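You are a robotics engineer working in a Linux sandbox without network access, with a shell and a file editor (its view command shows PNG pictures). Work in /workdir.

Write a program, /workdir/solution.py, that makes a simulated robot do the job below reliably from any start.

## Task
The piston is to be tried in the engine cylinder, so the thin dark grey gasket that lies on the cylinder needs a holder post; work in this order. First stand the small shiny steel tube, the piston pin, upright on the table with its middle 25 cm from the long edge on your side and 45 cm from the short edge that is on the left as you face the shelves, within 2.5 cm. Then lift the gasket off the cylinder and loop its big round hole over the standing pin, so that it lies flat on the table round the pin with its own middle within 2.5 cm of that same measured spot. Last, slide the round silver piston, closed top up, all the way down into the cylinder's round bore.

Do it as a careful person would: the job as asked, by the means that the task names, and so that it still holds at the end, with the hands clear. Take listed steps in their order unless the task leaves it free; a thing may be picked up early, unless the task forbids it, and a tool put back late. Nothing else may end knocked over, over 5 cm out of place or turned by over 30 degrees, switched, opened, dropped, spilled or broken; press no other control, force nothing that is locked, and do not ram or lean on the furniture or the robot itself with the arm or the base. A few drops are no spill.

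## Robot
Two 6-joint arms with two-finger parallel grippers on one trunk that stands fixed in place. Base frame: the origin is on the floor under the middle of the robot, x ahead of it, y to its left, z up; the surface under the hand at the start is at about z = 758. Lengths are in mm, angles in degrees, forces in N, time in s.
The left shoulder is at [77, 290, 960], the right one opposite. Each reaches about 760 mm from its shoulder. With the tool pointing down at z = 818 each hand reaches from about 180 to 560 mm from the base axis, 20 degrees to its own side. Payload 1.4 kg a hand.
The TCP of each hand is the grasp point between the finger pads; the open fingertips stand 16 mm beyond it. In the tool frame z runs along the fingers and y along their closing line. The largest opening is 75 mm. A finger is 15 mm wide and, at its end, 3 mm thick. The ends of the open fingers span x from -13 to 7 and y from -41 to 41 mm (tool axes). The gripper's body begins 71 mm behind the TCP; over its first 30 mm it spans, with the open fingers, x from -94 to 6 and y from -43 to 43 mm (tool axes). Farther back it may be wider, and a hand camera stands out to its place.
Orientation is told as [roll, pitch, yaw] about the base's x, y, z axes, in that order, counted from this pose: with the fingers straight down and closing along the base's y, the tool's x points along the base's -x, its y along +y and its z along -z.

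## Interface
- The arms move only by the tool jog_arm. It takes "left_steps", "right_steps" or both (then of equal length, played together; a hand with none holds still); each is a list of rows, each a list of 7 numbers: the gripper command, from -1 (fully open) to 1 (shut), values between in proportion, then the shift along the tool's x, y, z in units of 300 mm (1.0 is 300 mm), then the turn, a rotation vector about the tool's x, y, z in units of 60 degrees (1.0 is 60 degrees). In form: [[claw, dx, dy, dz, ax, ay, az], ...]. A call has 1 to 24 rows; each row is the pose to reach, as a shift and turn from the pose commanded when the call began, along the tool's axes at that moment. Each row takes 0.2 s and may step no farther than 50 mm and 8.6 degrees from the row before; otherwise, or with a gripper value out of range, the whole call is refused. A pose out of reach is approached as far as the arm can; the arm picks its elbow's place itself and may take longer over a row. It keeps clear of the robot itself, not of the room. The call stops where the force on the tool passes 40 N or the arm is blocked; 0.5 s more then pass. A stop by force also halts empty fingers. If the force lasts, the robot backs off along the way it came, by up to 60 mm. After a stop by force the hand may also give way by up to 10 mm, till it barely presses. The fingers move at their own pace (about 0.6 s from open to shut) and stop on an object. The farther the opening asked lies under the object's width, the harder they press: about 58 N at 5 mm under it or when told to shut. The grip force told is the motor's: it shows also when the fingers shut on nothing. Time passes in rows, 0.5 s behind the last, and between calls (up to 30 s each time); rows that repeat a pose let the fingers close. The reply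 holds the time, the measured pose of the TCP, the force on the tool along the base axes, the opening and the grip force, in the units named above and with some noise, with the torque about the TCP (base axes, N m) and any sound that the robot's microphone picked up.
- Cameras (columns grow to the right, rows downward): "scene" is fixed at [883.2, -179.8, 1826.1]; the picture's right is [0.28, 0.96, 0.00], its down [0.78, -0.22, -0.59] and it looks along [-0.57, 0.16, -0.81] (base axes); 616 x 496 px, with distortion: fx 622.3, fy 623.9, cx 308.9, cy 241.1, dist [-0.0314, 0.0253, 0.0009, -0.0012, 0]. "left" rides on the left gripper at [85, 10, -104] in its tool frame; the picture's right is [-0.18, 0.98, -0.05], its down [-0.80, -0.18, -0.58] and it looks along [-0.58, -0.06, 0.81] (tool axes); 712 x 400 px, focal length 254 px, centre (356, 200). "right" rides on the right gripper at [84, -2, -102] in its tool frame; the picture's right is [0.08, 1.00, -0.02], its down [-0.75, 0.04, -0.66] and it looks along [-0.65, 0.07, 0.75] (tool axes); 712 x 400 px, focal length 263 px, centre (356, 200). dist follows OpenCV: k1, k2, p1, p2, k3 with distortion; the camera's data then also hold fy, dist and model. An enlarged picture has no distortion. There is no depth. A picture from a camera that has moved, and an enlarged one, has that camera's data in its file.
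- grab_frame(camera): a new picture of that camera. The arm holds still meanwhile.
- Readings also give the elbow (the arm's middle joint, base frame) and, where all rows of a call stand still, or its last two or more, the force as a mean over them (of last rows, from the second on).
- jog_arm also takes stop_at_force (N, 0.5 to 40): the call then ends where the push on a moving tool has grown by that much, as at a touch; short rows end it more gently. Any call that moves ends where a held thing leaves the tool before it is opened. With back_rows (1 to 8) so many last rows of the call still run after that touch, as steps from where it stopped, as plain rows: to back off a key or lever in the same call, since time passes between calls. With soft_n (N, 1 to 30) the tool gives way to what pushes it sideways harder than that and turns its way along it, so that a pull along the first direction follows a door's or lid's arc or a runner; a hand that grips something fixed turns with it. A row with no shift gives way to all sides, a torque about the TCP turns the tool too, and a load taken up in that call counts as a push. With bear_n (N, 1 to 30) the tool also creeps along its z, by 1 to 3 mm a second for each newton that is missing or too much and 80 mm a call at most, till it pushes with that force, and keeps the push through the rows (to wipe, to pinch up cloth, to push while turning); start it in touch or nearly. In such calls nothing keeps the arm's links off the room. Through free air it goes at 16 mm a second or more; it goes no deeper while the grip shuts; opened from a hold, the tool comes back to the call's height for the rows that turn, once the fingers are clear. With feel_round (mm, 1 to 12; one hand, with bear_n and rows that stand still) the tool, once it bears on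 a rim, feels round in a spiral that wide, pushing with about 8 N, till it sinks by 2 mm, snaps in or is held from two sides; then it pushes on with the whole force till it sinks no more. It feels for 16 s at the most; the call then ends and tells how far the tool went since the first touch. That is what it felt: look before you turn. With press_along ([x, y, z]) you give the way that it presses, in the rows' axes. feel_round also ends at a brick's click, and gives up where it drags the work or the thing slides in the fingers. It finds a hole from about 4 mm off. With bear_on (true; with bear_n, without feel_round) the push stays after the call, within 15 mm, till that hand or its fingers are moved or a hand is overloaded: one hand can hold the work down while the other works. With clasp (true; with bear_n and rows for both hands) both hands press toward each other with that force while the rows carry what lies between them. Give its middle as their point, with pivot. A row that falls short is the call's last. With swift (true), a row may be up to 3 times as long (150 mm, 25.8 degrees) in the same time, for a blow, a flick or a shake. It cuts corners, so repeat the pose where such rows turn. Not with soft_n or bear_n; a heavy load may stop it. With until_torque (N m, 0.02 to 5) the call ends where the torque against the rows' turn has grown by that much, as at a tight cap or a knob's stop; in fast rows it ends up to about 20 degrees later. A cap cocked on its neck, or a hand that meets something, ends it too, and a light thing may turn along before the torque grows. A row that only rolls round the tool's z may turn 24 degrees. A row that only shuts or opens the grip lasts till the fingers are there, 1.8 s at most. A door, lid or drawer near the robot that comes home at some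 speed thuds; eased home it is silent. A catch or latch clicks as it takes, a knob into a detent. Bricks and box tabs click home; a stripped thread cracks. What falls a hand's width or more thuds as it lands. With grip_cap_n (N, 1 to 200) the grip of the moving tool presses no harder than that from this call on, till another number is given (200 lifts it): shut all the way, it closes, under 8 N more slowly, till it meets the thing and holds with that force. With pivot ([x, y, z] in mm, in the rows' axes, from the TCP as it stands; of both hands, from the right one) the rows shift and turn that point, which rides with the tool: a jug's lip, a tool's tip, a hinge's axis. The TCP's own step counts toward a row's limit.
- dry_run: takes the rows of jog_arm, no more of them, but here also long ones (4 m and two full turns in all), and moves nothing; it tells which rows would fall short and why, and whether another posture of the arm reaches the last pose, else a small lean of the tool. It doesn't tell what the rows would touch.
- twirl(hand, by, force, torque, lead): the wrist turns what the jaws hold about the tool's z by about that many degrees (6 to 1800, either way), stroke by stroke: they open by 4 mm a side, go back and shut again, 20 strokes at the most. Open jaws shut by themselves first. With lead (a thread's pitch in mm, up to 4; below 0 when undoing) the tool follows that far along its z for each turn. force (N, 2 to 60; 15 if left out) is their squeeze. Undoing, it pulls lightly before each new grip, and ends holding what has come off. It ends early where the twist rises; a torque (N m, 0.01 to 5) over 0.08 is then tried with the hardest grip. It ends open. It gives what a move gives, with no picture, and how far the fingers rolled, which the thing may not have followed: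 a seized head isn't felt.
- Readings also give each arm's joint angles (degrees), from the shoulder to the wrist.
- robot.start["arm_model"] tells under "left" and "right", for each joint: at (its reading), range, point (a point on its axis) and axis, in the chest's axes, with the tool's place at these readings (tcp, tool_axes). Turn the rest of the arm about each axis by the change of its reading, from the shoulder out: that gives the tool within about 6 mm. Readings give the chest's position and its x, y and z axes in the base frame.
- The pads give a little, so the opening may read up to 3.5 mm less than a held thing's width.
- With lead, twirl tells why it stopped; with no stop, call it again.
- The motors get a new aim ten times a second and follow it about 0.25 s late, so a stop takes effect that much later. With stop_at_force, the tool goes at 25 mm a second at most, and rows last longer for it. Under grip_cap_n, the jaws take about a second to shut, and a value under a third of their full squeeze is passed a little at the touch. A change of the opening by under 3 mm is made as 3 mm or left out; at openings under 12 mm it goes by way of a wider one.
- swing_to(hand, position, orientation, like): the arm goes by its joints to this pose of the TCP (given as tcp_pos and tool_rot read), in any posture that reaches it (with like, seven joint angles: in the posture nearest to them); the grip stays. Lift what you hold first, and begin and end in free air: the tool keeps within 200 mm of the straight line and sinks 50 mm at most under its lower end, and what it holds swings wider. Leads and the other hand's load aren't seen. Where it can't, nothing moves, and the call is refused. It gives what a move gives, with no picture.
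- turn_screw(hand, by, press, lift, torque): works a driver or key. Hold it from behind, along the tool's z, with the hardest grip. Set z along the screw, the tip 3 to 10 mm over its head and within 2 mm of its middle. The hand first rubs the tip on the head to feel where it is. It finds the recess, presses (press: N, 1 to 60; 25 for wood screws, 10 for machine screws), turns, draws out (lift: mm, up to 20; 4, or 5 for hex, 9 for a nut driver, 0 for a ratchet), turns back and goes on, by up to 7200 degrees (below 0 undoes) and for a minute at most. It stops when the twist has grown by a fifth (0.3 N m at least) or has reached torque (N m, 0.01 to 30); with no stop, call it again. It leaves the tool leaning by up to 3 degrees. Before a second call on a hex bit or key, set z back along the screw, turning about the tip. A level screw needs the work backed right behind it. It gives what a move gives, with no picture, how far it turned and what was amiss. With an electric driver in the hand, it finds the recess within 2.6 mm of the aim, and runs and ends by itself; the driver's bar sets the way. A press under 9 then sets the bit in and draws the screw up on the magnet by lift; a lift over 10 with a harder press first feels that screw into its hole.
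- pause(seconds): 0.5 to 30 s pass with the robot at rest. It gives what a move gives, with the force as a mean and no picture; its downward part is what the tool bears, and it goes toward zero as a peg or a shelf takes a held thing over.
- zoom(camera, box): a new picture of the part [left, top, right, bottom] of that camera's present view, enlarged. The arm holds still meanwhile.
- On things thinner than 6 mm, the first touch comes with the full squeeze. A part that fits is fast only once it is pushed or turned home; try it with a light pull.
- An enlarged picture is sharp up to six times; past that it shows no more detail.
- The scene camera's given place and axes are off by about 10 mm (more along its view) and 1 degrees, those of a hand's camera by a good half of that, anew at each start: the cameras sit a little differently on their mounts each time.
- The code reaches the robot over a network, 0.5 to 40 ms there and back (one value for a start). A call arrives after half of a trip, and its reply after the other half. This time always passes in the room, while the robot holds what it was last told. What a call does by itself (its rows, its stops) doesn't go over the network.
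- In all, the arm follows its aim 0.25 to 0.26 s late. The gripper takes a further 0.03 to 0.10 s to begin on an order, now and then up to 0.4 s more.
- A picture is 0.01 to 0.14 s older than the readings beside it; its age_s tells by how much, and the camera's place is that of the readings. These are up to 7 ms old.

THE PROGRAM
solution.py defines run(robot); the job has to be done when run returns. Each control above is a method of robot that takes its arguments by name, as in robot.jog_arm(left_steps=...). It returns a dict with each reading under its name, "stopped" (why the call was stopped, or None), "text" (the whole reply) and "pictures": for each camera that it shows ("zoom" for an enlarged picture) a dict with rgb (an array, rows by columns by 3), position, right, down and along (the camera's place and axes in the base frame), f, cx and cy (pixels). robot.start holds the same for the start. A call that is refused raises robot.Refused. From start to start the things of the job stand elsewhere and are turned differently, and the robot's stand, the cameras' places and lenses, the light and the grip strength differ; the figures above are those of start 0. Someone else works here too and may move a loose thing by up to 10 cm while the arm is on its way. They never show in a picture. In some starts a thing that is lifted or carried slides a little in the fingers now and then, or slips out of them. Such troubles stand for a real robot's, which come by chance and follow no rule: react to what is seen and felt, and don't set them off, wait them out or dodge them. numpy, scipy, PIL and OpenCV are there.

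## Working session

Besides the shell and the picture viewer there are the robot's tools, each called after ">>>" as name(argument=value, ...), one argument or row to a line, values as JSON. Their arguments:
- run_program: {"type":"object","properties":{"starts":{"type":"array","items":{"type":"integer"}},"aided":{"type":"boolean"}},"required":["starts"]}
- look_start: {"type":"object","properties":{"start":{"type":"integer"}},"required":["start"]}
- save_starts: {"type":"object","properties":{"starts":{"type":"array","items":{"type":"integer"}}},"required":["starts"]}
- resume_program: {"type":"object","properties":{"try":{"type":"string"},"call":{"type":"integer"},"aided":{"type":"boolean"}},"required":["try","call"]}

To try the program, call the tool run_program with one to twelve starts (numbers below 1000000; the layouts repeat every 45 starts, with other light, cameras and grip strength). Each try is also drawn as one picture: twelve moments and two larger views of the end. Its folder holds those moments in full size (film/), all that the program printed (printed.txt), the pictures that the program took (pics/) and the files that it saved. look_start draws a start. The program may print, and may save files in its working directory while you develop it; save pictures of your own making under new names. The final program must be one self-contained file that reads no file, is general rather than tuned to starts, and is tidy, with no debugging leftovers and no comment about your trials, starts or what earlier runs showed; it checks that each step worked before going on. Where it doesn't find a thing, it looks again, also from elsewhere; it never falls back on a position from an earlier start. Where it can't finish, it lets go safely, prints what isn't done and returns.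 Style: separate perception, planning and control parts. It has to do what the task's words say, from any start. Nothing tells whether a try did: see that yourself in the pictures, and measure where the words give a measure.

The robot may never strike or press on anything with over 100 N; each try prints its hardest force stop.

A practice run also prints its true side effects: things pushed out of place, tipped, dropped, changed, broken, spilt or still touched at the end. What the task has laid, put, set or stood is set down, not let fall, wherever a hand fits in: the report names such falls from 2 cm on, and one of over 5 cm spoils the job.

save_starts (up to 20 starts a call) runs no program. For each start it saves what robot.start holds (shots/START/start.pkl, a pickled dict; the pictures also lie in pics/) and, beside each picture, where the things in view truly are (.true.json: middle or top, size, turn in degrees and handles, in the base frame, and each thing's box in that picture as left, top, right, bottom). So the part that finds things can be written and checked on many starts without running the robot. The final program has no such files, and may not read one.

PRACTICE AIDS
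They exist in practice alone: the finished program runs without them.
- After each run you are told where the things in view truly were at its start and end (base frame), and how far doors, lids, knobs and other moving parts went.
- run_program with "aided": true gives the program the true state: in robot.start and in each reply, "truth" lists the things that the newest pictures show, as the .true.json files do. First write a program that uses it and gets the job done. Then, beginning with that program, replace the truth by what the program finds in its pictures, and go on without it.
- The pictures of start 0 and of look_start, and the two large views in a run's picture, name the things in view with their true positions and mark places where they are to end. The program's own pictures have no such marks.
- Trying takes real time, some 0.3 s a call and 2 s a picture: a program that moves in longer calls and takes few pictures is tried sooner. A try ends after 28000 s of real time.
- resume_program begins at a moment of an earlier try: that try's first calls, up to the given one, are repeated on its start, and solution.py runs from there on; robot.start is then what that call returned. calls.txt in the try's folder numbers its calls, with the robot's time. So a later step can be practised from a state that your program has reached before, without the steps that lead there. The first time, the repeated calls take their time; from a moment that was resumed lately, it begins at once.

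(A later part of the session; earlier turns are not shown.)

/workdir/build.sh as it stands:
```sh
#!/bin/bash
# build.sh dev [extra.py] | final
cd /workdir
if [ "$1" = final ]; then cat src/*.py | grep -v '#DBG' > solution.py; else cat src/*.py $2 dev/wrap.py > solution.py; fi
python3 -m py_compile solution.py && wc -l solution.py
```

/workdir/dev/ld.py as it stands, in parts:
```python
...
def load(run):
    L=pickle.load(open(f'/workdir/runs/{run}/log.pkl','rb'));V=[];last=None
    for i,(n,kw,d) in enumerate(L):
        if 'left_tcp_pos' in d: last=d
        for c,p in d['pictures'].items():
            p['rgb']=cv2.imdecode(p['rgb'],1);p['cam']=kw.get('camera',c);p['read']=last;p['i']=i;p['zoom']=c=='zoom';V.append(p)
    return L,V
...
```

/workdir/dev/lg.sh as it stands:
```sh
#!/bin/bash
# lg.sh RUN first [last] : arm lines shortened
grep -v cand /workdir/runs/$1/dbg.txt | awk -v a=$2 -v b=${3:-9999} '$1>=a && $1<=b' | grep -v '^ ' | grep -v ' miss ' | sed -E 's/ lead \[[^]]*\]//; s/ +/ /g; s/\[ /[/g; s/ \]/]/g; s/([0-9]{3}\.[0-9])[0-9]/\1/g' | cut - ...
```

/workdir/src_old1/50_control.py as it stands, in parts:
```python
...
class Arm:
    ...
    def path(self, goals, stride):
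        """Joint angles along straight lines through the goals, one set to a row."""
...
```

>>> run_program(
  starts=[42,43,44,170,220,221,75,76,77,78,79,81],
)

```text
start 42: the program ran to its end; ended at 405 s after 197 calls; force stops 0; side effects: none; picture: runs/067_start42/film.png
truly, at the start (base frame, mm): wrist pin middle [569.0, 182.0, 779.0], turned -23.0 degrees; folding table top top [699.0, -255.0, 757.0], turned -85.0 degrees; steel head gasket middle [456.0, -104.0, 825.0], turned -85.0 degrees; piston middle [250.0, -31.0, 776.0], turned 28.0 degrees; cylinder bore top [455.0, -89.0, 757.0], turned -97.0 degrees; engine cylinder middle [455.0, -93.0, 791.0], turned -85.0 degrees; cylinder stud middle [576.0, 530.0, 761.0], turned -82.0 degrees; cylinder stud middle [572.0, 568.0, 761.0], turned -86.0 degrees; cylinder stud middle [580.0, 550.0, 761.0], turned -84.0 degrees; cylinder stud middle [577.0, 589.0, 761.0], turned -88.0 degrees
truly, at the end (base frame, mm): wrist pin middle [454.0, 185.0, 779.0], turned -26.0 degrees; folding table top top [699.0, -255.0, 757.0], turned -85.0 degrees; steel head gasket middle [456.0, 185.0, 758.0], turned 29.0 degrees; piston middle [454.0, -89.0, 776.0], turned 40.0 degrees; cylinder bore top [454.0, -89.0, 757.0], turned -97.0 degrees
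The job is done.

start 43: the program ran to its end; ended at 417 s after 196 calls; force stops 0; side effects: none; picture: runs/067_start43/film.png
truly, at the start (base frame, mm): wrist pin middle [602.0, 96.0, 774.0], turned -146.0 degrees; folding table top top [580.0, -299.0, 751.0], turned -93.0 degrees; steel head gasket middle [402.0, -120.0, 823.0], turned -93.0 degrees; piston middle [289.0, -114.0, 772.0], turned 121.0 degrees; engine cylinder middle [403.0, -109.0, 787.0], turned -93.0 degrees; head nut middle [656.0, 71.0, 755.0], turned -153.0 degrees; head nut middle [650.0, 17.0, 755.0], turned -21.0 degrees; short socket middle [477.0, -434.0, 765.0], turned -127.0 degrees; can lid middle [614.0, -425.0, 934.0], turned -18.0 degrees; spark plug middle [691.0, 320.0, 828.0], turned -32.0 degrees; parts cleaner can middle [614.0, -425.0, 841.0], turned -18.0 degrees
truly, at the end (base frame, mm): 
truly, parts that move: small torque wrench setting grip turns from 0 (shut) to 270 (open) degrees: 0 at the start, 0 to 0 on the way, 0 at the end
The job is done.

start 44: the program ran to its end; ended at 412 s after 202 calls; force stops 0; side effects: none; picture: runs/067_start44/film.png
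truly, at the start (base frame, mm): wrist pin middle [668.0, 17.0, 776.0], turned 177.0 degrees; folding table top top [680.0, -299.0, 753.0], turned -87.0 degrees; steel head gasket middle [534.0, -101.0, 824.0], turned -87.0 degrees; piston middle [259.0, -40.0, 773.0], turned -133.0 degrees; cylinder bore top [534.0, -86.0, 753.0], turned -99.0 degrees; engine cylinder middle [534.0, -90.0, 788.0], turned -87.0 degrees; cylinder stud middle [579.0, 488.0, 757.0], turned -84.0 degrees; cylinder stud middle [577.0, 528.0, 757.0], turned -88.0 degrees; cylinder stud middle [584.0, 509.0, 757.0], turned -86.0 degrees; cylinder stud middle [582.0, 548.0, 757.0], turned -90.0 degrees
truly, at the end (base frame, mm): wrist pin middle [450.0, 146.0, 776.0], turned -180.0 degrees; folding table top top [680.0, -299.0, 753.0], turned -87.0 degrees; steel head gasket middle [448.0, 141.0, 754.0], turned -112.0 degrees; piston middle [534.0, -88.0, 773.0], turned 177.0 degrees; cylinder bore top [534.0, -88.0, 753.0], turned -104.0 degrees; cylinder stud middle [579.0, 488.0, 757.0], turned -84.0 degrees; cylinder stud middle [577.0, 528.0, 757.0], turned -88.0 degrees; cylinder stud middle [584.0, 509.0, 757.0], turned -86.0 degrees; cylinder stud middle [582.0, 548.0, 757.0], turned -90.0 degrees
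The job is done.

start 170: the program ran to its end; ended at 625 s after 299 calls; force stops 0; side effects: none; picture: runs/067_start170/film.png
truly, at the start (base frame, mm): wrist pin middle [478.0, 117.0, 778.0], turned 85.0 degrees; folding table top top [582.0, -355.0, 754.0], turned -95.0 degrees; steel head gasket middle [352.0, -163.0, 829.0], turned -95.0 degrees; piston middle [205.0, -111.0, 775.0], turned 25.0 degrees; cylinder bore top [354.0, -148.0, 754.0], turned -107.0 degrees; engine cylinder middle [353.0, -152.0, 791.0], turned -95.0 degrees; head nut middle [600.0, -70.0, 758.0], turned -126.0 degrees; head nut middle [575.0, -24.0, 758.0], turned -55.0 degrees; cylinder stud middle [595.0, 440.0, 758.0], turned -92.0 degrees; can lid middle [611.0, -482.0, 936.0], turned -20.0 degrees; cylinder stud middle [598.0, 478.0, 758.0], turned -96.0 degrees; cylinder stud middle [602.0, 457.0, 758.0], turned -94.0 degrees; short socket middle [505.0, -512.0, 768.0], turned -54.0 degrees; cylinder stud middle [606.0, 496.0, 758.0], turned -98.0 degrees; parts cleaner can middle [611.0, -482.0, 844.0], turned -20.0 degrees; head nut middle [625.0, -28.0, 758.0], turned -13.0 degrees
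truly, at the end (base frame, mm): wrist pin middle [414.0, 121.0, 778.0], turned 83.0 degrees; folding table top top [582.0, -355.0, 754.0], turned -95.0 degrees; steel head gasket middle [411.0, 116.0, 754.0], turned -117.0 degrees; piston middle [351.0, -149.0, 775.0], turned 65.0 degrees; cylinder bore top [351.0, -149.0, 754.0], turned -103.0 degrees; short socket middle [505.0, -512.0, 768.0], turned -54.0 degrees; steel rule middle [513.0, -532.0, 755.0], turned 177.0 degrees; engine cylinder middle [351.0, -153.0, 791.0], turned -91.0 degrees; small torque wrench setting grip middle [440.0, -730.0, 770.0], turned to 0.0 degrees (shut 0.0, open 270.0); small ratchet middle [552.0, -577.0, 763.0], turned -166.0 degrees; parts cleaner can middle [611.0, -482.0, 844.0], turned -20.0 degrees; taper punch middle [546.0, -657.0, 761.0], turned 111.0 degrees; cylinder stud middle [595.0, 440.0, 758.0], turned -92.0 degrees
truly, parts that move: small torque wrench setting grip turns from 0 (shut) to 270 (open) degrees: 0 at the start, 0 to 0 on the way, 0 at the end
Setback: the piston has slid in the fingers.
Setback: the piston has slid in the fingers.
The job is done.

start 220: the program ran to its end; ended at 48 s after 23 calls; force stops 0; side effects: none; picture: runs/067_start220/film.png
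truly, at the start (base frame, mm): wrist pin middle [687.0, -102.0, 781.0], turned 129.0 degrees; folding table top top [661.0, -344.0, 758.0], turned -93.0 degrees; steel head gasket middle [591.0, -171.0, 830.0], turned -93.0 degrees; piston middle [476.0, -272.0, 778.0], turned 163.0 degrees; engine cylinder middle [591.0, -159.0, 794.0], turned -93.0 degrees
truly, at the end (base frame, mm): wrist pin middle [687.0, -102.0, 781.0], turned 129.0 degrees; folding table top top [661.0, -344.0, 758.0], turned -93.0 degrees; steel head gasket middle [591.0, -171.0, 830.0], turned -93.0 degrees; piston middle [476.0, -272.0, 778.0], turned 163.0 degrees; engine cylinder middle [591.0, -159.0, 794.0], turned -93.0 degrees; head nut middle [873.0, -10.0, 762.0], turned -92.0 degrees; head nut middle [867.0, -78.0, 762.0], turned -37.0 degrees; head nut middle [888.0, 32.0, 762.0], turned 22.0 degrees; short socket middle [582.0, -447.0, 772.0], turned -138.0 degrees; steel rule middle [580.0, -545.0, 759.0], turned -160.0 degrees
Setback: the left arm finds no free way.
Setback: the left arm finds no free way.
Setback: the left arm finds no free way.
Setback: the left arm finds no free way.
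Setback: the left arm finds no free way.
Not done: stand the pin on the spot; loop the gasket over the pin; slide the piston into the bore.

start 221: the program ran to its end; ended at 550 s after 249 calls; force stops 0; side effects: none; picture: runs/067_start221/film.png
truly, at the start (base frame, mm): wrist pin middle [764.0, -98.0, 787.0], turned -176.0 degrees; folding table top top [599.0, -402.0, 765.0], turned -96.0 degrees; steel head gasket middle [565.0, -228.0, 840.0], turned -96.0 degrees; piston middle [376.0, -236.0, 786.0], turned 18.0 degrees; engine cylinder middle [567.0, -216.0, 802.0], turned -96.0 degrees; short socket middle [497.0, -540.0, 779.0], turned -88.0 degrees; can lid middle [625.0, -530.0, 947.0], turned -21.0 degrees; parts cleaner can middle [625.0, -530.0, 855.0], turned -21.0 degrees
truly, at the end (base frame, mm): 
Setback: the piston is not where it was.
The job is done.

start 75: the program ran to its end; ended at 428 s after 206 calls; force stops 0; side effects: none; picture: runs/067_start75/film.png
truly, at the start (base frame, mm): wrist pin middle [534.0, -26.0, 775.0], turned -134.0 degrees; steel head gasket middle [436.0, -93.0, 826.0], turned -94.0 degrees; piston middle [256.0, -105.0, 773.0], turned 94.0 degrees; engine cylinder middle [437.0, -81.0, 789.0], turned -94.0 degrees
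truly, at the end (base frame, mm): wrist pin middle [494.0, 191.0, 775.0], turned -73.0 degrees; folding table top top [668.0, -277.0, 753.0], turned -94.0 degrees; steel head gasket middle [496.0, 193.0, 753.0], turned 31.0 degrees; piston middle [434.0, -78.0, 773.0], turned 57.0 degrees; cylinder bore top [434.0, -78.0, 753.0], turned -100.0 degrees; small torque wrench setting grip middle [536.0, -657.0, 769.0], turned to 0.0 degrees (shut 0.0, open 270.0)
truly, parts that move: small torque wrench setting grip turns from 0 (shut) to 270 (open) degrees: 0 at the start, 0 to 0 on the way, 0 at the end
The job is done.

start 76: the program ran to its end; ended at 424 s after 214 calls; force stops 0; side effects: none; picture: runs/067_start76/film.png
truly, at the start (base frame, mm): wrist pin middle [671.0, 26.0, 778.0], turned -147.0 degrees; folding table top top [655.0, -335.0, 756.0], turned -94.0 degrees; steel head gasket middle [632.0, -164.0, 829.0], turned -94.0 degrees; piston middle [515.0, -35.0, 777.0], turned 49.0 degrees; cylinder bore top [633.0, -148.0, 757.0], turned -106.0 degrees; engine cylinder middle [632.0, -152.0, 792.0], turned -94.0 degrees
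truly, at the end (base frame, mm): wrist pin middle [478.0, 134.0, 778.0], turned -145.0 degrees; folding table top top [655.0, -335.0, 756.0], turned -94.0 degrees; steel head gasket middle [478.0, 130.0, 757.0], turned -69.0 degrees; piston middle [631.0, -148.0, 777.0], turned 34.0 degrees; cylinder bore top [631.0, -148.0, 757.0], turned -110.0 degrees; short socket middle [563.0, -494.0, 770.0], turned -39.0 degrees; small torque wrench setting grip middle [522.0, -714.0, 773.0], turned to 0.0 degrees (shut 0.0, open 270.0); steel rule middle [596.0, -483.0, 757.0], turned -124.0 degrees
truly, parts that move: small torque wrench setting grip turns from 0 (shut) to 270 (open) degrees: 0 at the start, 0 to 0 on the way, 0 at the end
The job is done.

start 77: the program ran to its end; ended at 425 s after 198 calls; force stops 0; side effects: none; picture: runs/067_start77/film.png
truly, at the start (base frame, mm): wrist pin middle [566.0, 260.0, 783.0], turned 43.0 degrees; folding table top top [595.0, -255.0, 761.0], turned -92.0 degrees; steel head gasket middle [466.0, -47.0, 833.0], turned -92.0 degrees; piston middle [320.0, 76.0, 781.0], turned 128.0 degrees; cylinder bore top [466.0, -32.0, 761.0], turned -104.0 degrees; engine cylinder middle [466.0, -36.0, 796.0], turned -92.0 degrees; cylinder stud middle [558.0, 538.0, 765.0], turned -89.0 degrees; cylinder stud middle [559.0, 578.0, 765.0], turned -93.0 degrees; cylinder stud middle [565.0, 557.0, 765.0], turned -91.0 degrees; cylinder stud middle [566.0, 597.0, 765.0], turned -95.0 degrees
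truly, at the end (base frame, mm): wrist pin middle [397.0, 210.0, 783.0], turned 32.0 degrees; folding table top top [595.0, -255.0, 761.0], turned -92.0 degrees; steel head gasket middle [402.0, 210.0, 762.0], turned 31.0 degrees; piston middle [463.0, -35.0, 781.0], turned 130.0 degrees; small torque wrench setting grip middle [477.0, -638.0, 778.0], turned to 0.0 degrees (shut 0.0, open 270.0); steel rule middle [511.0, -447.0, 762.0], turned -174.0 degrees; short socket middle [518.0, -421.0, 775.0], turned -118.0 degrees; can lid middle [632.0, -380.0, 943.0], turned -17.0 degrees; small ratchet middle [579.0, -478.0, 771.0], turned -163.0 degrees; taper punch middle [578.0, -558.0, 768.0], turned 115.0 degrees; parts cleaner can middle [632.0, -380.0, 851.0], turned -17.0 degrees
truly, parts that move: small torque wrench setting grip turns from 0 (shut) to 270 (open) degrees: 0 at the start, 0 to 0 on the way, 0 at the end
The job is done.

start 78: the program ran to its end; ended at 48 s after 23 calls; force stops 0; side effects: none; picture: runs/067_start78/film.png
truly, at the start (base frame, mm): wrist pin middle [736.0, 63.0, 776.0], turned 99.0 degrees; folding table top top [638.0, -364.0, 753.0], turned -96.0 degrees; steel head gasket middle [564.0, -185.0, 827.0], turned -96.0 degrees; piston middle [396.0, -23.0, 774.0], turned 123.0 degrees; engine cylinder middle [566.0, -174.0, 790.0], turned -96.0 degrees; short socket middle [572.0, -471.0, 767.0], turned -111.0 degrees; can lid middle [664.0, -492.0, 936.0], turned -21.0 degrees
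truly, at the end (base frame, mm): 
Setback: the left arm finds no free way.
Setback: the left arm finds no free way.
Setback: the left arm finds no free way.
Setback: the left arm finds no free way.
Setback: the left arm finds no free way.
Not done: stand the pin on the spot; loop the gasket over the pin; slide the piston into the bore.

start 79: the program ran to its end; ended at 508 s after 243 calls; force stops 0; side effects: none; picture: runs/067_start79/film.png
truly, at the start (base frame, mm): 
truly, at the end (base frame, mm): 
Setback: the fingers do not get round the piston.
The job is done.

start 81: the program ran to its end; ended at 498 s after 248 calls; force stops 0; side effects: none; picture: runs/067_start81/film.png
truly, at the start (base frame, mm): wrist pin middle [462.0, 89.0, 784.0], turned -136.0 degrees; folding table top top [640.0, -227.0, 760.0], turned -85.0 degrees; steel head gasket middle [529.0, -66.0, 836.0], turned -85.0 degrees; piston middle [364.0, 65.0, 781.0], turned -136.0 degrees; engine cylinder middle [528.0, -54.0, 797.0], turned -85.0 degrees
truly, at the end (base frame, mm): wrist pin middle [396.0, 212.0, 784.0], turned -123.0 degrees; folding table top top [640.0, -227.0, 760.0], turned -85.0 degrees; steel head gasket middle [395.0, 209.0, 760.0], turned -104.0 degrees; piston middle [526.0, -52.0, 781.0], turned -131.0 degrees; cylinder stud middle [520.0, 557.0, 764.0], turned -82.0 degrees; cylinder stud middle [516.0, 596.0, 764.0], turned -86.0 degrees; cylinder stud middle [524.0, 578.0, 764.0], turned -84.0 degrees; cylinder stud middle [521.0, 617.0, 764.0], turned -88.0 degrees; steel rule middle [542.0, -390.0, 761.0], turned 154.0 degrees; small torque wrench setting grip middle [563.0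, -621.0, 776.0], turned to 0.0 degrees (shut 0.0, open 270.0)
truly, parts that move: small torque wrench setting grip turns from 0 (shut) to 270 (open) degrees: 0 at the start, 0 to 0 on the way, 0 at the end
Setback: the piston is not where it was.
The job is done.
```

```bash
cd /workdir && tail -8 runs/067_start220/calls.txt | cut -c1-200; tail -3 runs/067_start78/calls.txt | cut -c1-200; ./build.sh dev; cat dev/rp.py; grep -n "class TrueArm" -A95 src/20_survey.py; grep -n "class Linkage" -A75 src/00_head.py
```

```text
16 35.4 s jog_arm
17 35.4 s grab_frame
18 39.1 s jog_arm
19 39.2 s grab_frame
20 43.6 s jog_arm
21 43.7 s grab_frame
22 48.0 s jog_arm
23 48.0 s grab_frame
21 44.1 s grab_frame
22 48.3 s jog_arm
23 48.3 s grab_frame
2643 solution.py
import sys,pickle,glob,os,time,json
sys.path.insert(0,'/workdir'); os.chdir('/workdir')
from mont import mont
for f in sorted(glob.glob('/workdir/src/*.py')): exec(compile(open(f).read(),f,'exec'))
QUIET=[True]
def dbg(*a):
    if not QUIET[0]: print(*[round(float(x), 2) if isinstance(x, (float, np.floating)) else x for x in a])
np.set_printoptions(precision=2,suppress=True,linewidth=200)
def loadlog(run):
    L=pickle.load(open(f'runs/{run}/log.pkl','rb'))
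    files=sorted(glob.glob(f'runs/{run}/pics/*.png'),key=lambda f:int(os.path.basename(f).split('_')[0])); rest=iter([f for f in files if '/000_' not in f])
    for i,(n,kw,d) in enumerate(L):
        for c,p in d['pictures'].items(): p['file']=f'runs/{run}/pics/000_{c}.png' if i==0 else next(rest)
    return L
def withrgb(d):
    for p in d['pictures'].values(): p['rgb']=cv2.imread(p['file'])[...,::-1].copy()
    return d
class Replay:
    class Refused(Exception): pass
    def __init__(s,run): s.L=loadlog(run); s.i=0; s.start=withrgb(s.L[0][2])
    def __getattr__(s,name):
        def f(**kw):
            s.i+=1; n,k,d=s.L[s.i]; assert n==name,(s.i,n,name); return withrgb(d)
        return f
def rect(view,O,U,W,u0,u1,w0,w1,res,grid=10,gamma=.7):
    a,b=np.meshgrid(np.arange(u0,u1,res),np.arange(w0,w1,res))
    u=view.project(np.array(O)+a[...,None]*U+b[...,None]*W).astype(np.float32)
    im=cv2.remap(view.rgb,u[...,0],u[...,1],cv2.INTER_CUBIC)[...,::-1].copy()
    im=(255*(im/255.)**gamma).astype(np.uint8)
    if grid:
        o=im.copy()
        for g in range(int(np.ceil(u0/grid))*grid,int(u1),grid): x=int(round((g-u0)/res));cv2.line(o,(x,0),(x,9999),(0,255,0));cv2.putText(im,str(g),(x+1,im.shape[0]-4),0,.35,(0,255,255))
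        for g in range(int(np.ceil(w0/grid))*grid,int(w1),grid): x=int(round((g-w0)/res));cv2.line(o,(0,x),(9999,x),(0,255,0));cv2.putText(im,str(g),(1,x-1),0,.35,(0,255,255))
        im=cv2.addWeighted(im,.8,o,.2,0)
    return im
def overlay(view,*sets,gamma=.8):
    im=(255*(view.rgb[...,::-1]/255.)**gamma).astype(np.uint8); im[view.free==0]//=2
    for pts,col in zip(sets,[(0,255,0),(0,0,255),(255,255,0),(255,0,255),(0,255,255)]*5):
        for u in view.project(np.array(pts).reshape(-1,3)):
            if abs(u).max()<3000: cv2.circle(im,tuple(int(x) for x in (u*16).round()),16,col,-1,cv2.LINE_AA,4)
    return im
def loadviews(run):
    out=[]; L=loadlog(run)
    for d in pickle.load(open(f'runs/{run}/views.pkl','rb')):
        pics=withrgb(L[d['call']][2])['pictures']; p=pics.get('zoom') or pics[d['camera']]
        st=Station(d['camera'],p,Posture(*d['posture']) if d['posture'] else None); st.pose=d['pose']; v=View(st,p); del p['rgb']
        v.free=cv2.imdecode(d['free'],0); v.call=d['call']; v.zoom='zoom' in pics; v.file=p['file']; v.tool=d['tool']; v.truth={t['name']:t for t in L[d['call']][2].get('truth',[])}; out.append(v)
    return out
def runs(n): return [os.path.basename(r) for r in sorted(glob.glob(f'runs/{n:03d}_*'),key=lambda r:int(r.split('start')[1]))]
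un = lambda t: t and Thing(dict(pin=PIN, piston=PISTON, gasket=GASKET, cylinder=CYLINDER)[t[0]], *t[1:])
def state(run,call):
    S=pickle.load(open(f'runs/{run}/states.pkl','rb')); s=pickle.loads(S[min(call,max(S))]); s['T']={t[0]:un(t) for t in s['things']}; return s
def bench_at(run,call):
    r=Replay(run); b=Bench(r); S=state(run,call); b.corner=S['corner']; b.things={t.shape:t for t in S['T'].values()}
    SH=dict(pin=PIN, piston=PISTON, gasket=GASKET, cylinder=CYLINDER)
    if 'sizes' in S: b.handled={SH[k] for k in S['handled']}; b.measured={SH[k] for k in S['sizes']}
    for a,d in zip(b.arms,S['arms']):
        a.true.errors, a.true.tool_in_camera, a.load = d['errors'], d['tic'], un(d['load']); a.__dict__.update(d['d'])
    return b
14:class TrueArm:
15-    """Maps an arm's readings to the pose that its hand truly has.
16-
17-    The errors are the base's pose, each joint's zero, each joint's sag under its gravity torque
18-    and the camera's pose on the wrist. The fingers are placed by where the camera sees them.
19-
20-    The base's error includes a shift that makes up for the wrist's pitch. Apart from its height,
21-    it acts only as far as a slight flexing of the elbow takes it up, so it fades at full stretch.
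22-    """
23-
24-    PLAY = np.array([0.14, 0.03, 0.01, 0.01, 0.055, 0.03])
25-    USUAL = np.r_[-1, 0, 0, 0, -0.95, 0, np.zeros(6), 0, 0.04, 0.04, 0.35, 0.7, 0, np.zeros(6)]
26-    SPREAD = np.r_[2, 3.5, 12, 0.3, 0.4, 1.2, 1.2, 0.8, 0.8, 3.5, 2.5, 3,
27-                   0.001, 0.02, 0.03, 0.12, 0.2, 0.001, 5, 5, 6, 0.6, 0.6, 0.6]
28-    LINK_WEIGHTS = np.array([0.0, 13.0, 7.5, 4.0, 4.0, 5.0])
29-    SHIFT_PER_PITCH, MOST_FLEX = 4.0, 8.3
30-    FADING = np.array([1, 1, 0, 1, 1, 1])
31-    FLEX = np.array([0, -0.5, 1, -0.5, 0, 0])
32-
33-    def __init__(self, linkage, picture):
34-        self.linkage = linkage
35-        self.errors = self.USUAL.copy()
36-        self.stated_mount = inverse(linkage.tool) @ Station("", picture).stated
37-        self.tool_in_camera = inverse(self.stated_mount)
38-
39-    @property
40-    def base_error(self):
41-        base, zero = self.errors.reshape(4, 6)[:2]
42-        return self.FADING * base + np.eye(6)[0] * self.SHIFT_PER_PITCH * zero[3]
43-
44-    def footing(self, share):
45-        base = self.linkage.points[0]
46-        return nudged(pose(base), share * self.base_error) @ pose(-base)
47-
48-    def flexing(self, points, axes):
49-        """How much longer the base's error makes the arm, and how much flexing could make it."""
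50-        shoulder, elbow, wrist = points[1:4]
51-        needed = length(carry(self.footing(1), wrist) - shoulder) - length(wrist - shoulder) or 1e-6
52-        slope = np.radians(unit(wrist - shoulder) @ np.cross(axes[2], wrist - elbow))
53-        return needed, np.sign(needed) * np.hypot(self.MOST_FLEX * slope, 2.0)
54-
55-    def torques(self, tool, points, axes):
56-        centres = np.vstack([points[1:], carry(tool, (-44, 0, -90))])
57-        levers = np.array([self.LINK_WEIGHTS[i:] @ (centres[i:] - points[i]) for i in range(6)])
58-        return (np.cross(levers, -EZ) * axes).sum(1) / 1000
59-
60-    def camera(self, posture, stated=None):
61-        """The camera's true pose."""
62-        tool, points, axes = chain = self.linkage.chain(posture.joints)
63-        base, zero, sag, mount = self.errors.reshape(4, 6)
64-        joints = posture.joints + posture.play + zero + sag * self.torques(*chain)
65-        needed, possible = self.flexing(points, axes)
66-        footing = shifted(self.footing(np.clip(possible / needed, 0, 1)), base[2] * EZ)
67-        stated_mount = self.stated_mount if stated is None else inverse(tool) @ stated
68-        return footing @ self.linkage.forward(joints) @ nudged(stated_mount, mount)
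69-
70-    def slopes(self, posture):
71-        """How the camera's true pose changes with each of the errors."""
72-        tool, points, axes = chain = self.linkage.chain(posture.joints)
73-        eye = carry(tool, self.stated_mount[:3, 3])
74-        by_base, at_wrist = (np.c_[np.eye(6, 3), joint_slopes(place, points[:1], np.eye(3))]
75-                             for place in (eye, points[3]))
76-        needed, possible = self.flexing(points, axes)
77-        if possible / needed < 1:
78-            lengthening = unit(points[3] - points[1]) @ at_wrist[:3] / needed
79-            by_base -= np.outer(by_base @ self.base_error, lengthening)
80-            by_base = np.where(self.FADING, by_base * max(possible / needed, 0), np.eye(6))
81-        by_joint = joint_slopes(eye, points, axes)
82-        by_zero = by_joint + self.SHIFT_PER_PITCH * np.outer(by_base[:, 0], np.eye(6)[3])
83-        by_sag, by_mount = by_joint * self.torques(*chain), np.kron(np.eye(2), tool[:3, :3])
84-        return np.c_[by_base, by_zero, by_sag, by_mount]
85-
86-    def tool(self, joints, play=0.0):
87-        return self.camera(Posture(joints, play, 0.0)) @ self.tool_in_camera
88-
89-    def chain(self, joints, play=0.0):
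90-        """The tool's true pose, and the joints' axes as they lie with the elbow flexed."""
91-        needed, possible = self.flexing(*self.linkage.chain(joints)[1:])
92-        flex = max(-self.MOST_FLEX * needed / max(abs(needed), abs(possible)), 18 - joints[2])
93-        flexed, points, axes = self.linkage.chain(joints + flex * self.FLEX)
94-        tool = self.tool(joints, play)
95-        return tool, points + (tool - flexed)[:3, 3], axes
96-
97-    def solve(self, goal, seed, play=0.0, **leeway):
98-        """The readings at which the tool truly has this pose, or None."""
99-        return self.linkage.solve(goal, seed, lambda joints: self.chain(joints, play), **leeway)
100-
101-
102-def finger_outline(opening):
103-    """The outer edges and the tips of the fingers' front faces, in the tool frame."""
104-    parts = []
105-    for side in (1, -1):
106-        tip, start, knee, root = (np.array([(6.5, 1.5, 16), (7, 2.55, 15), (7, 7.4, -11.6),
107-                                            (7, 22.7, -48)]) + opening / 2 * EY) * [1, side, 1]
108-        parts += [polyline([start, knee, root], 1.9), ([tip, tip], [EY, EY])]
109-    return joined(*parts)
117:class Linkage:
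118-    """An arm's nominal kinematics, as its motors read them."""
119-
120-    JOINTS = [0, 1, 3, 4, 5, 6]
121-    STRAIGHTEST_ELBOW = 22.0
122-
123-    def __init__(self, start, hand):
124-        model, chest = start["arm_model"][hand], np.array(start["chest position"])
125-        self.home = np.array(model["at"])[self.JOINTS]
126-        self.points = np.array(model["point"])[self.JOINTS] + chest
127-        self.axes = unit(np.array(model["axis"])[self.JOINTS])
128-        tool_axes = Rotation.from_matrix(np.array(model["tool_axes"]).T).as_matrix()
129-        self.tool = pose(chest + model["tcp"], tool_axes)
130-        self.low, self.high = (np.array(model["range"])[self.JOINTS] + [3.0, -3.0]).T
131-        self.low[2] = self.STRAIGHTEST_ELBOW
132-
133-    def chain(self, joints):
134-        """The tool's pose, and a point on and the direction of each joint's axis."""
135-        rotation, shift = np.eye(3), np.zeros(3)
136-        points, axes = np.empty((6, 3)), np.empty((6, 3))
137-        for i, angle in enumerate(joints - self.home):
138-            points[i], axes[i] = rotation @ self.points[i] + shift, rotation @ self.axes[i]
139-            rotation = rotation @ turn(angle * self.axes[i])
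140-            shift = points[i] - rotation @ self.points[i]
141-        return pose(shift, rotation) @ self.tool, points, axes
142-
143-    def forward(self, joints):
144-        return self.chain(joints)[0]
145-
146-    def solve(self, goal, seed, chain=None, slack=0.0, stray=0.2):
147-        """Joint angles at which this chain, or the one given, has the tool at the goal; or None.
148-
149-        Slack widens the joints' ranges; the tool's rotation may stray from the goal's that far.
150-        """
151-        low, high, lever = self.low - slack, self.high + slack, np.r_[1.0, 1.0, 1.0, 0.4, 0.4, 0.4]
152-        joints = np.clip(seed, low, high)
153-        for _ in range(25):
154-            tool, points, axes = (chain or self.chain)(joints)
155-            error = difference(goal, tool)
156-            slope, free = joint_slopes(tool[:3, 3], points, axes) * lever[:, None], np.ones(6)
157-            for _ in range(2):
158-                slope = slope * free
159-                step = damped_step(slope, error * lever, 1e-4)
160-                free = np.where(step > 0, joints < high, joints > low)
161-            step *= 25.0 / max(np.abs(step).max(), 25.0)
162-            before, joints = joints, np.clip(joints + step, low, high)
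163-            if np.abs(joints - before).max() < 0.01:
164-                break
165-        return joints if length(error[:3]) < 1.0 and length(error[3:]) < stray else None
166-
167-    def room(self, joints):
168-        """How far the nearest joint is from the end of its range."""
169-        return min((joints - self.low).min(), (self.high - joints).min())
170-
171-
172-def damped_step(slopes, error, damping):
173-    """The change of the unknowns that best takes out the error, by damped least squares."""
174-    return np.linalg.solve(slopes.T @ slopes + damping * np.eye(slopes.shape[1]), slopes.T @ error)
175-
176-
177-def joint_slopes(position, points, axes):
178-    """Shift and turn of a point on the hand per degree of each joint."""
179-    return np.vstack([np.radians(np.cross(axes, position - points)).T, axes.T])
180-
181-
```

>>> run_program(
  starts=[220,78],
  aided=true,
)

```text
start 220: the program ran to its end; ended at 530 s after 243 calls; force stops 0; side effects: none; picture: runs/068_start220/film.png
truly, at the start (base frame, mm): wrist pin middle [687.0, -102.0, 781.0], turned 129.0 degrees; folding table top top [661.0, -344.0, 758.0], turned -93.0 degrees; steel head gasket middle [591.0, -171.0, 830.0], turned -93.0 degrees; piston middle [476.0, -272.0, 778.0], turned 163.0 degrees; engine cylinder middle [591.0, -159.0, 794.0], turned -93.0 degrees
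truly, at the end (base frame, mm): wrist pin middle [478.0, 127.0, 781.0], turned -178.0 degrees; folding table top top [661.0, -344.0, 758.0], turned -93.0 degrees; steel head gasket middle [481.0, 123.0, 759.0], turned -45.0 degrees; piston middle [587.0, -155.0, 778.0], turned 179.0 degrees; short socket middle [582.0, -447.0, 772.0], turned -138.0 degrees; steel rule middle [580.0, -545.0, 759.0], turned -160.0 degrees
Setback: the piston is not where it was.
The job is done.

start 78: the program ran to its end; ended at 560 s after 261 calls; force stops 0; side effects: none; picture: runs/068_start78/film.png
truly, at the start (base frame, mm): wrist pin middle [736.0, 63.0, 776.0], turned 99.0 degrees; folding table top top [638.0, -364.0, 753.0], turned -96.0 degrees; steel head gasket middle [564.0, -185.0, 827.0], turned -96.0 degrees; piston middle [396.0, -23.0, 774.0], turned 123.0 degrees; engine cylinder middle [566.0, -174.0, 790.0], turned -96.0 degrees; short socket middle [572.0, -471.0, 767.0], turned -111.0 degrees; can lid middle [664.0, -492.0, 936.0], turned -21.0 degrees
truly, at the end (base frame, mm): 
Setback: the piston has slid in the fingers.
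The job is done.
```

```bash
cd /workdir && cat dev/same.py; ls runs/067_start220/pics | head -40 | tr '\n' ' '; echo; ls runs/068_start220/pics | head -44 | tr '\n' ' '; python3 - <<'E'
import json,glob,cv2,numpy as np,os
for s in (220,78):
    for f in sorted(glob.glob(f'/workdir/runs/067_start{s}/pics/*.png')):
        g=f.replace('067','068')
        a,b=json.load(open(f[:-4]+'.json')),json.load(open(g[:-4]+'.json'))
        print(os.path.basename(f),np.abs(cv2.imread(f).astype(int)-cv2.imread(g)).mean().round(2),a.get('position'),b.get('position'))
E
dev/lg.sh 068_start220 18 26; cat src/20_survey.py | sed -n 135,280p
```

```text
# replay a logged run through the final solution.py and compare its calls
import sys,pickle,glob,os,cv2,numpy as np
os.chdir('/workdir'); sys.path.insert(0,'/workdir')
import solution
src=open('dev/rp.py').read(); exec(src[src.index('def loadlog'):src.index('class Replay')])
class R:
    class Refused(Exception): pass
    def __init__(s,run): s.L=loadlog(run); s.i=0; s.start=withrgb(s.L[0][2]); s.worst=0
    def __getattr__(s,name):
        def f(**kw):
            s.i+=1; n,k,d=s.L[s.i]
            if n!=name or set(k)!=set(kw): print('DIFF',s.i,n,name); os._exit(1)
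            for a in kw:
                if not isinstance(kw[a],str):
                    if np.shape(kw[a])!=np.shape(k[a]): print('SHAPE',s.i,s.worst,flush=True); os._exit(1)
                    s.worst=max(s.worst,np.abs(np.array(kw[a])-k[a]).max())
            return dict(withrgb(d),text='')
        return f
for run in sys.argv[1:]:
    r=R(run); solution.run(r); print(run,r.i,len(r.L)-1,r.worst,flush=True)
000_left.json 000_left.png 000_right.json 000_right.png 000_scene.json 000_scene.png 004_left.json 004_left.png 006_left.json 006_left.png 009_left.json 009_left.png 011_left.json 011_left.png 014_left.json 014_left.png 016_left.json 016_left.png 019_left.json 019_left.png 021_left.json 021_left.png 024_left.json 024_left.png 026_left.json 026_left.png 029_left.json 029_left.png 
000_left.json 000_left.png 000_right.json 000_right.png 000_scene.json 000_scene.png 004_left.json 004_left.png 006_left.json 006_left.png 009_left.json 009_left.png 011_left.json 011_left.png 014_left.json 014_left.png 016_left.json 016_left.png 019_left.json 019_left.png 021_left.json 021_left.png 024_left.json 024_left.png 026_left.json 026_left.png 029_left.json 029_left.png 035_right.json 035_right.png 037_right.json 037_right.png 040_right.json 040_right.png 043_right.json 043_right.png 045_right.json 045_right.png 048_right.json 048_right.png 050_right.json 050_right.png 053_right.json 053_right.png 000_left.png 0.0 [184.9, 53.9, 1060.3] [184.9, 53.9, 1060.3]
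000_right.png 0.0 [200.8, -181.4, 1107.0] [200.8, -181.4, 1107.0]
000_scene.png 0.0 [1080.6, -181.9, 1393.7] [1080.6, -181.9, 1393.7]
004_left.png 2.42 [255.7, 254.7, 1071.8] [255.9, 255.0, 1071.8]
006_left.png 2.51 [329.0, 356.3, 1086.1] [328.6, 356.6, 1086.2]
009_left.png 2.97 [377.8, 333.9, 1086.8] [377.6, 333.7, 1087.7]
011_left.png 3.17 [328.7, 169.3, 1053.6] [330.2, 168.4, 1054.3]
014_left.png 3.31 [278.5, 157.9, 1035.4] [280.4, 157.6, 1036.8]
016_left.png 4.98 [352.4, 134.4, 1029.7] [354.1, 133.7, 1030.9]
019_left.png 6.25 [361.3, 127.6, 1010.4] [360.3, 123.8, 1009.7]
021_left.png 9.07 [488.1, 155.6, 961.7] [487.3, 151.9, 960.7]
024_left.png 9.17 [444.7, 232.2, 981.0] [445.8, 231.9, 984.4]
026_left.png 7.77 [515.3, 263.9, 988.4] [515.1, 263.9, 984.2]
029_left.png 4.6 [391.9, 61.2, 1021.8] [391.0, 60.4, 1021.2]
000_left.png 0.0 [183.5, 75.4, 1082.8] [183.5, 75.4, 1082.8]
000_right.png 0.0 [263.9, -187.8, 1056.1] [263.9, -187.8, 1056.1]
000_scene.png 0.0 [137.4, 479.9, 1436.0] [137.4, 479.9, 1436.0]
004_left.png 0.09 [261.1, 262.8, 1075.4] [261.1, 262.9, 1075.4]
006_left.png 0.34 [329.9, 362.3, 1089.0] [329.9, 362.3, 1089.0]
009_left.png 1.94 [380.9, 339.5, 1077.9] [380.5, 339.3, 1077.9]
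011_left.png 1.09 [333.2, 173.0, 1039.4] [333.0, 173.1, 1040.1]
014_left.png 2.32 [285.8, 159.0, 1030.6] [285.2, 160.3, 1030.2]
016_left.png 7.75 [357.9, 135.4, 1026.8] [359.0, 135.7, 1027.1]
019_left.png 5.56 [372.6, 130.2, 1005.0] [374.1, 131.2, 1003.0]
021_left.png 5.45 [494.2, 162.9, 958.8] [493.6, 160.5, 958.8]
024_left.png 8.79 [453.6, 249.8, 977.5] [454.5, 253.3, 978.6]
026_left.png 3.46 [518.9, 262.7, 989.0] [519.1, 262.5, 988.9]
029_left.png 10.92 [394.4, 61.5, 1019.2] [395.5, 61.7, 1012.8]
18 l 38.8 [565.3 249.0 917.1] F [-5.4 -0.6 -1.3] w 75.1 0.1 
20 l 43.3 [598.7 192.3 906.2] F [-3. 1.3 -0.2] w 75.1 0.1 
22 l 47.5 [494.8 47.59 924.1] F [0.8 0.2 0.7] w 75.1 0.0 
24 l 53.9 [243.0 463.7 1000.4] F [-3.3 -2.9 -3.2] w 75.1 0.0 
25 l 55.2 [231.0 480.3 1004.0] F [-0.7 -2.1 -1.4] w 75.1 0.1 
26 r 59.6 [329.0 -181.4 964.8] F [-3.3 -2.3 -1.9] w 75.1 0.0 

    CHART = Chart((60, -560), (860, 740), 1.5)
    PATCH = 18
    MOST_VIEWS = 32
    OWN_SPREAD = np.array([0.3, 0.3, 0.3, 0.06, 0.06, 0.06])

    def __init__(self, arms):
        self.arms = arms
        self.views, self.matches = [], {}

    def place(self, station):
        """Bring a station's pose up to date."""
        true = self.arms[station.camera].camera(station.posture, station.stated)
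        station.pose = nudged(true, station.own_error)

    def add(self, view):
        """Tie a new wide picture, which may be centimetres off, to the earlier ones."""
        if len(self.views) == self.MOST_VIEWS:
            self.forget_matches(self.views.pop(self.MOST_VIEWS // 2))
        self.views.append(view)
        for reach in (26, 14, 7):
            self.forget_matches(view)
            self.match_with_earlier(view, reach, {})
            self.adjust((30, 15, 8, 4, 3) if reach > 20 else (6, 3, 2))

    def polish(self):
        """Match all pictures again at their present poses."""
        self.matches, grains = {}, {}
        for view in self.views[1:]:
            self.match_with_earlier(view, 8, grains)
        self.adjust((4, 3, 2, 2))

    def forget_matches(self, view):
        self.matches = {pair: found for pair, found in self.matches.items() if view not in pair}

    def grain(self, view):
        """The band-passed grain on the chart, and where it is free of other things."""
        cover = self.CHART.cover(view, view.free & (view.rgb.max(2) < 250), 4.0)
        tone = self.CHART.draw(view, cv2.GaussianBlur(view.tone[..., 0], (0, 0), 0.6))

        def band(mask):
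            fine, coarse = (cv2.GaussianBlur(tone * mask, (0, 0), s)
                            / (cv2.GaussianBlur(mask, (0, 0), s) + 1e-6) for s in (1, 4))
            return (fine - coarse) * mask

        plain = cover & (np.abs(band(np.float32(cover))) < 0.16)
        plain = cv2.erode(np.float32(plain), np.ones((7, 7)))
        return np.float16(band(plain)), np.uint8(plain)

    def bare_places(self, radius, stride=20):
        """Places round which more than one picture shows nothing but a plain surface."""
        rooms = [cv2.distanceTransform(self.grain(view)[1], cv2.DIST_L2, 3)[::stride, ::stride]
                 for view in self.views]
        bare = np.sum(self.CHART.cell * np.array(rooms) > radius, 0) > 1
        return self.CHART.places(stride * np.argwhere(bare)[:, ::-1])

    def partners(self, view, count=6):
        """The earlier pictures that share the most table with this one."""
        columns, rows = (np.arange(0, n, 24) for n in self.CHART.size)
        places = self.CHART.places(np.dstack(np.meshgrid(columns, rows)))

        def near(other):
            return other.shows(places) & (length(places - other.eye) < 2 * other.lens[0, 0])

        own, earlier = near(view), self.views[:self.views.index(view)]
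        return sorted(earlier, key=lambda other: -(own & near(other)).sum())[:count]

    def match_with_earlier(self, view, reach, grains):
        for other in self.partners(view):
            for key in {view, other} - set(grains):
                grains[key] = self.grain(key)
            found = self.match(grains[other], grains[view], reach)
            if len(found) >= 5:
                first, second, weights = map(np.array, zip(*found))
                self.matches[other, view] = (other.project(self.CHART.places(first)),
                                             view.project(self.CHART.places(second)), weights)

    def match(self, first, second, reach, stride=22):
        """Pairs of cells with the same grain, each with a weight that is low along the grain."""
        half, rim, found = self.PATCH, self.PATCH + reach, []
        shared = cv2.boxFilter(first[1] * second[1], cv2.CV_32F, (2 * half + 1,) * 2)
        inner = slice(rim, -rim, stride)
        for row, column in np.argwhere(shared[inner, inner] > 0.9) * stride + rim:
            patch = first[0][row - half:row + half + 1, column - half:column + half + 1]
            area = second[0][row - rim:row + rim + 1, column - rim:column + rim + 1]
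            likeness = cv2.matchTemplate(np.float32(area), np.float32(patch), cv2.TM_CCOEFF_NORMED)
            _, best, _, (u, v) = cv2.minMaxLoc(likeness)
            if best < 0.65 or min(u, v) == 0 or max(u, v) == 2 * reach:
                continue
            n = likeness[v - 1:v + 2, u - 1:u + 2].astype(float)
            mixed = (n[0, 2] + n[2, 0] - n[0, 0] - n[2, 2]) / 4
            bend = np.array([[2 * best - n[1, 0] - n[1, 2], mixed],
                             [mixed, 2 * best - n[0, 1] - n[2, 1]]])
            sharpness, directions = np.linalg.eigh(bend)
            if sharpness[0] > 1e-4:
                rest = np.linalg.solve(bend, [(n[1, 2] - n[1, 0]) / 2, (n[2, 1] - n[0, 1]) / 2])
                noise = self.CHART.cell * np.sqrt((1 - best) / sharpness / 40 + 0.08 ** 2)
                found.append(((column, row), np.clip(rest, -1, 1) + (column + u, row + v) - reach,
                              directions.T / noise[:, None]))
        return found

    @staticmethod
    def table_slopes(view, places):
        """How the table points under fixed pixels move with the camera's shift and turn."""
        rays = places - view.eye
        moves = np.concatenate([np.broadcast_to(np.eye(3), (len(rays), 3, 3)),
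                                np.radians(np.cross(np.eye(3), rays[:, None]))], 1)
        moves = moves - moves[..., 2:] * (rays / rays[:, 2:])[:, None]
        return moves[..., :2].transpose(0, 2, 1)

    def adjust(self, tolerances):
        """Robust least squares over the arms' errors and each station's own."""
        stations = [view.station for view in self.views]
        size, own = len(TrueArm.USUAL), 6 * len(stations)
        usual = np.r_[np.zeros(own), TrueArm.USUAL, TrueArm.USUAL]
        spread = np.concatenate([self.OWN_SPREAD] * len(stations) + [TrueArm.SPREAD] * 2)
        for tolerance in tolerances:
            link = np.eye(own, len(usual))
            for i, station in enumerate(stations):
                arm, first = self.arms[station.camera], own + size * HANDS.index(station.camera)
                link[6 * i:6 * i + 6, first:first + size] = arm.slopes(station.posture)
            normal, gradient = np.zeros((own, own)), np.zeros(own)
            self.stats = {}  #DBG
            for (a, b), (first, second, weights) in self.matches.items():
                i, j = self.views.index(a), self.views.index(b)
                places = a.on_plane(first)
                miss = (weights @ (places - b.on_plane(second))[:, :2, None])[..., 0]
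                slope = weights @ np.dstack([self.table_slopes(a, places),
                                             -self.table_slopes(b, places)])
                trust = (1 + (miss ** 2).sum(1) / tolerance ** 2) ** -0.5
                slope = (slope * trust[:, None, None]).reshape(-1, 12)
                both = np.r_[6 * i:6 * i + 6, 6 * j:6 * j + 6]
                normal[np.ix_(both, both)] += slope.T @ slope
                gradient[both] += slope.T @ (miss * trust[:, None]).ravel()
                self.stats[i, j] = (len(miss), (length(miss) < 4).sum())  #DBG
            values = np.concatenate([s.own_error for s in stations]
                                    + [self.arms[hand].errors for hand in HANDS])
            values -= np.linalg.solve(link.T @ normal @ link + np.diag(spread ** -2),
                                      link.T @ gradient + (values - usual) / spread ** 2)
            for hand, errors in zip(HANDS, values[own:].reshape(2, -1)):
                self.arms[hand].errors = errors
            for station, error in zip(stations, values[:own].reshape(-1, 6)):
                station.own_error = error
                self.place(station)
```

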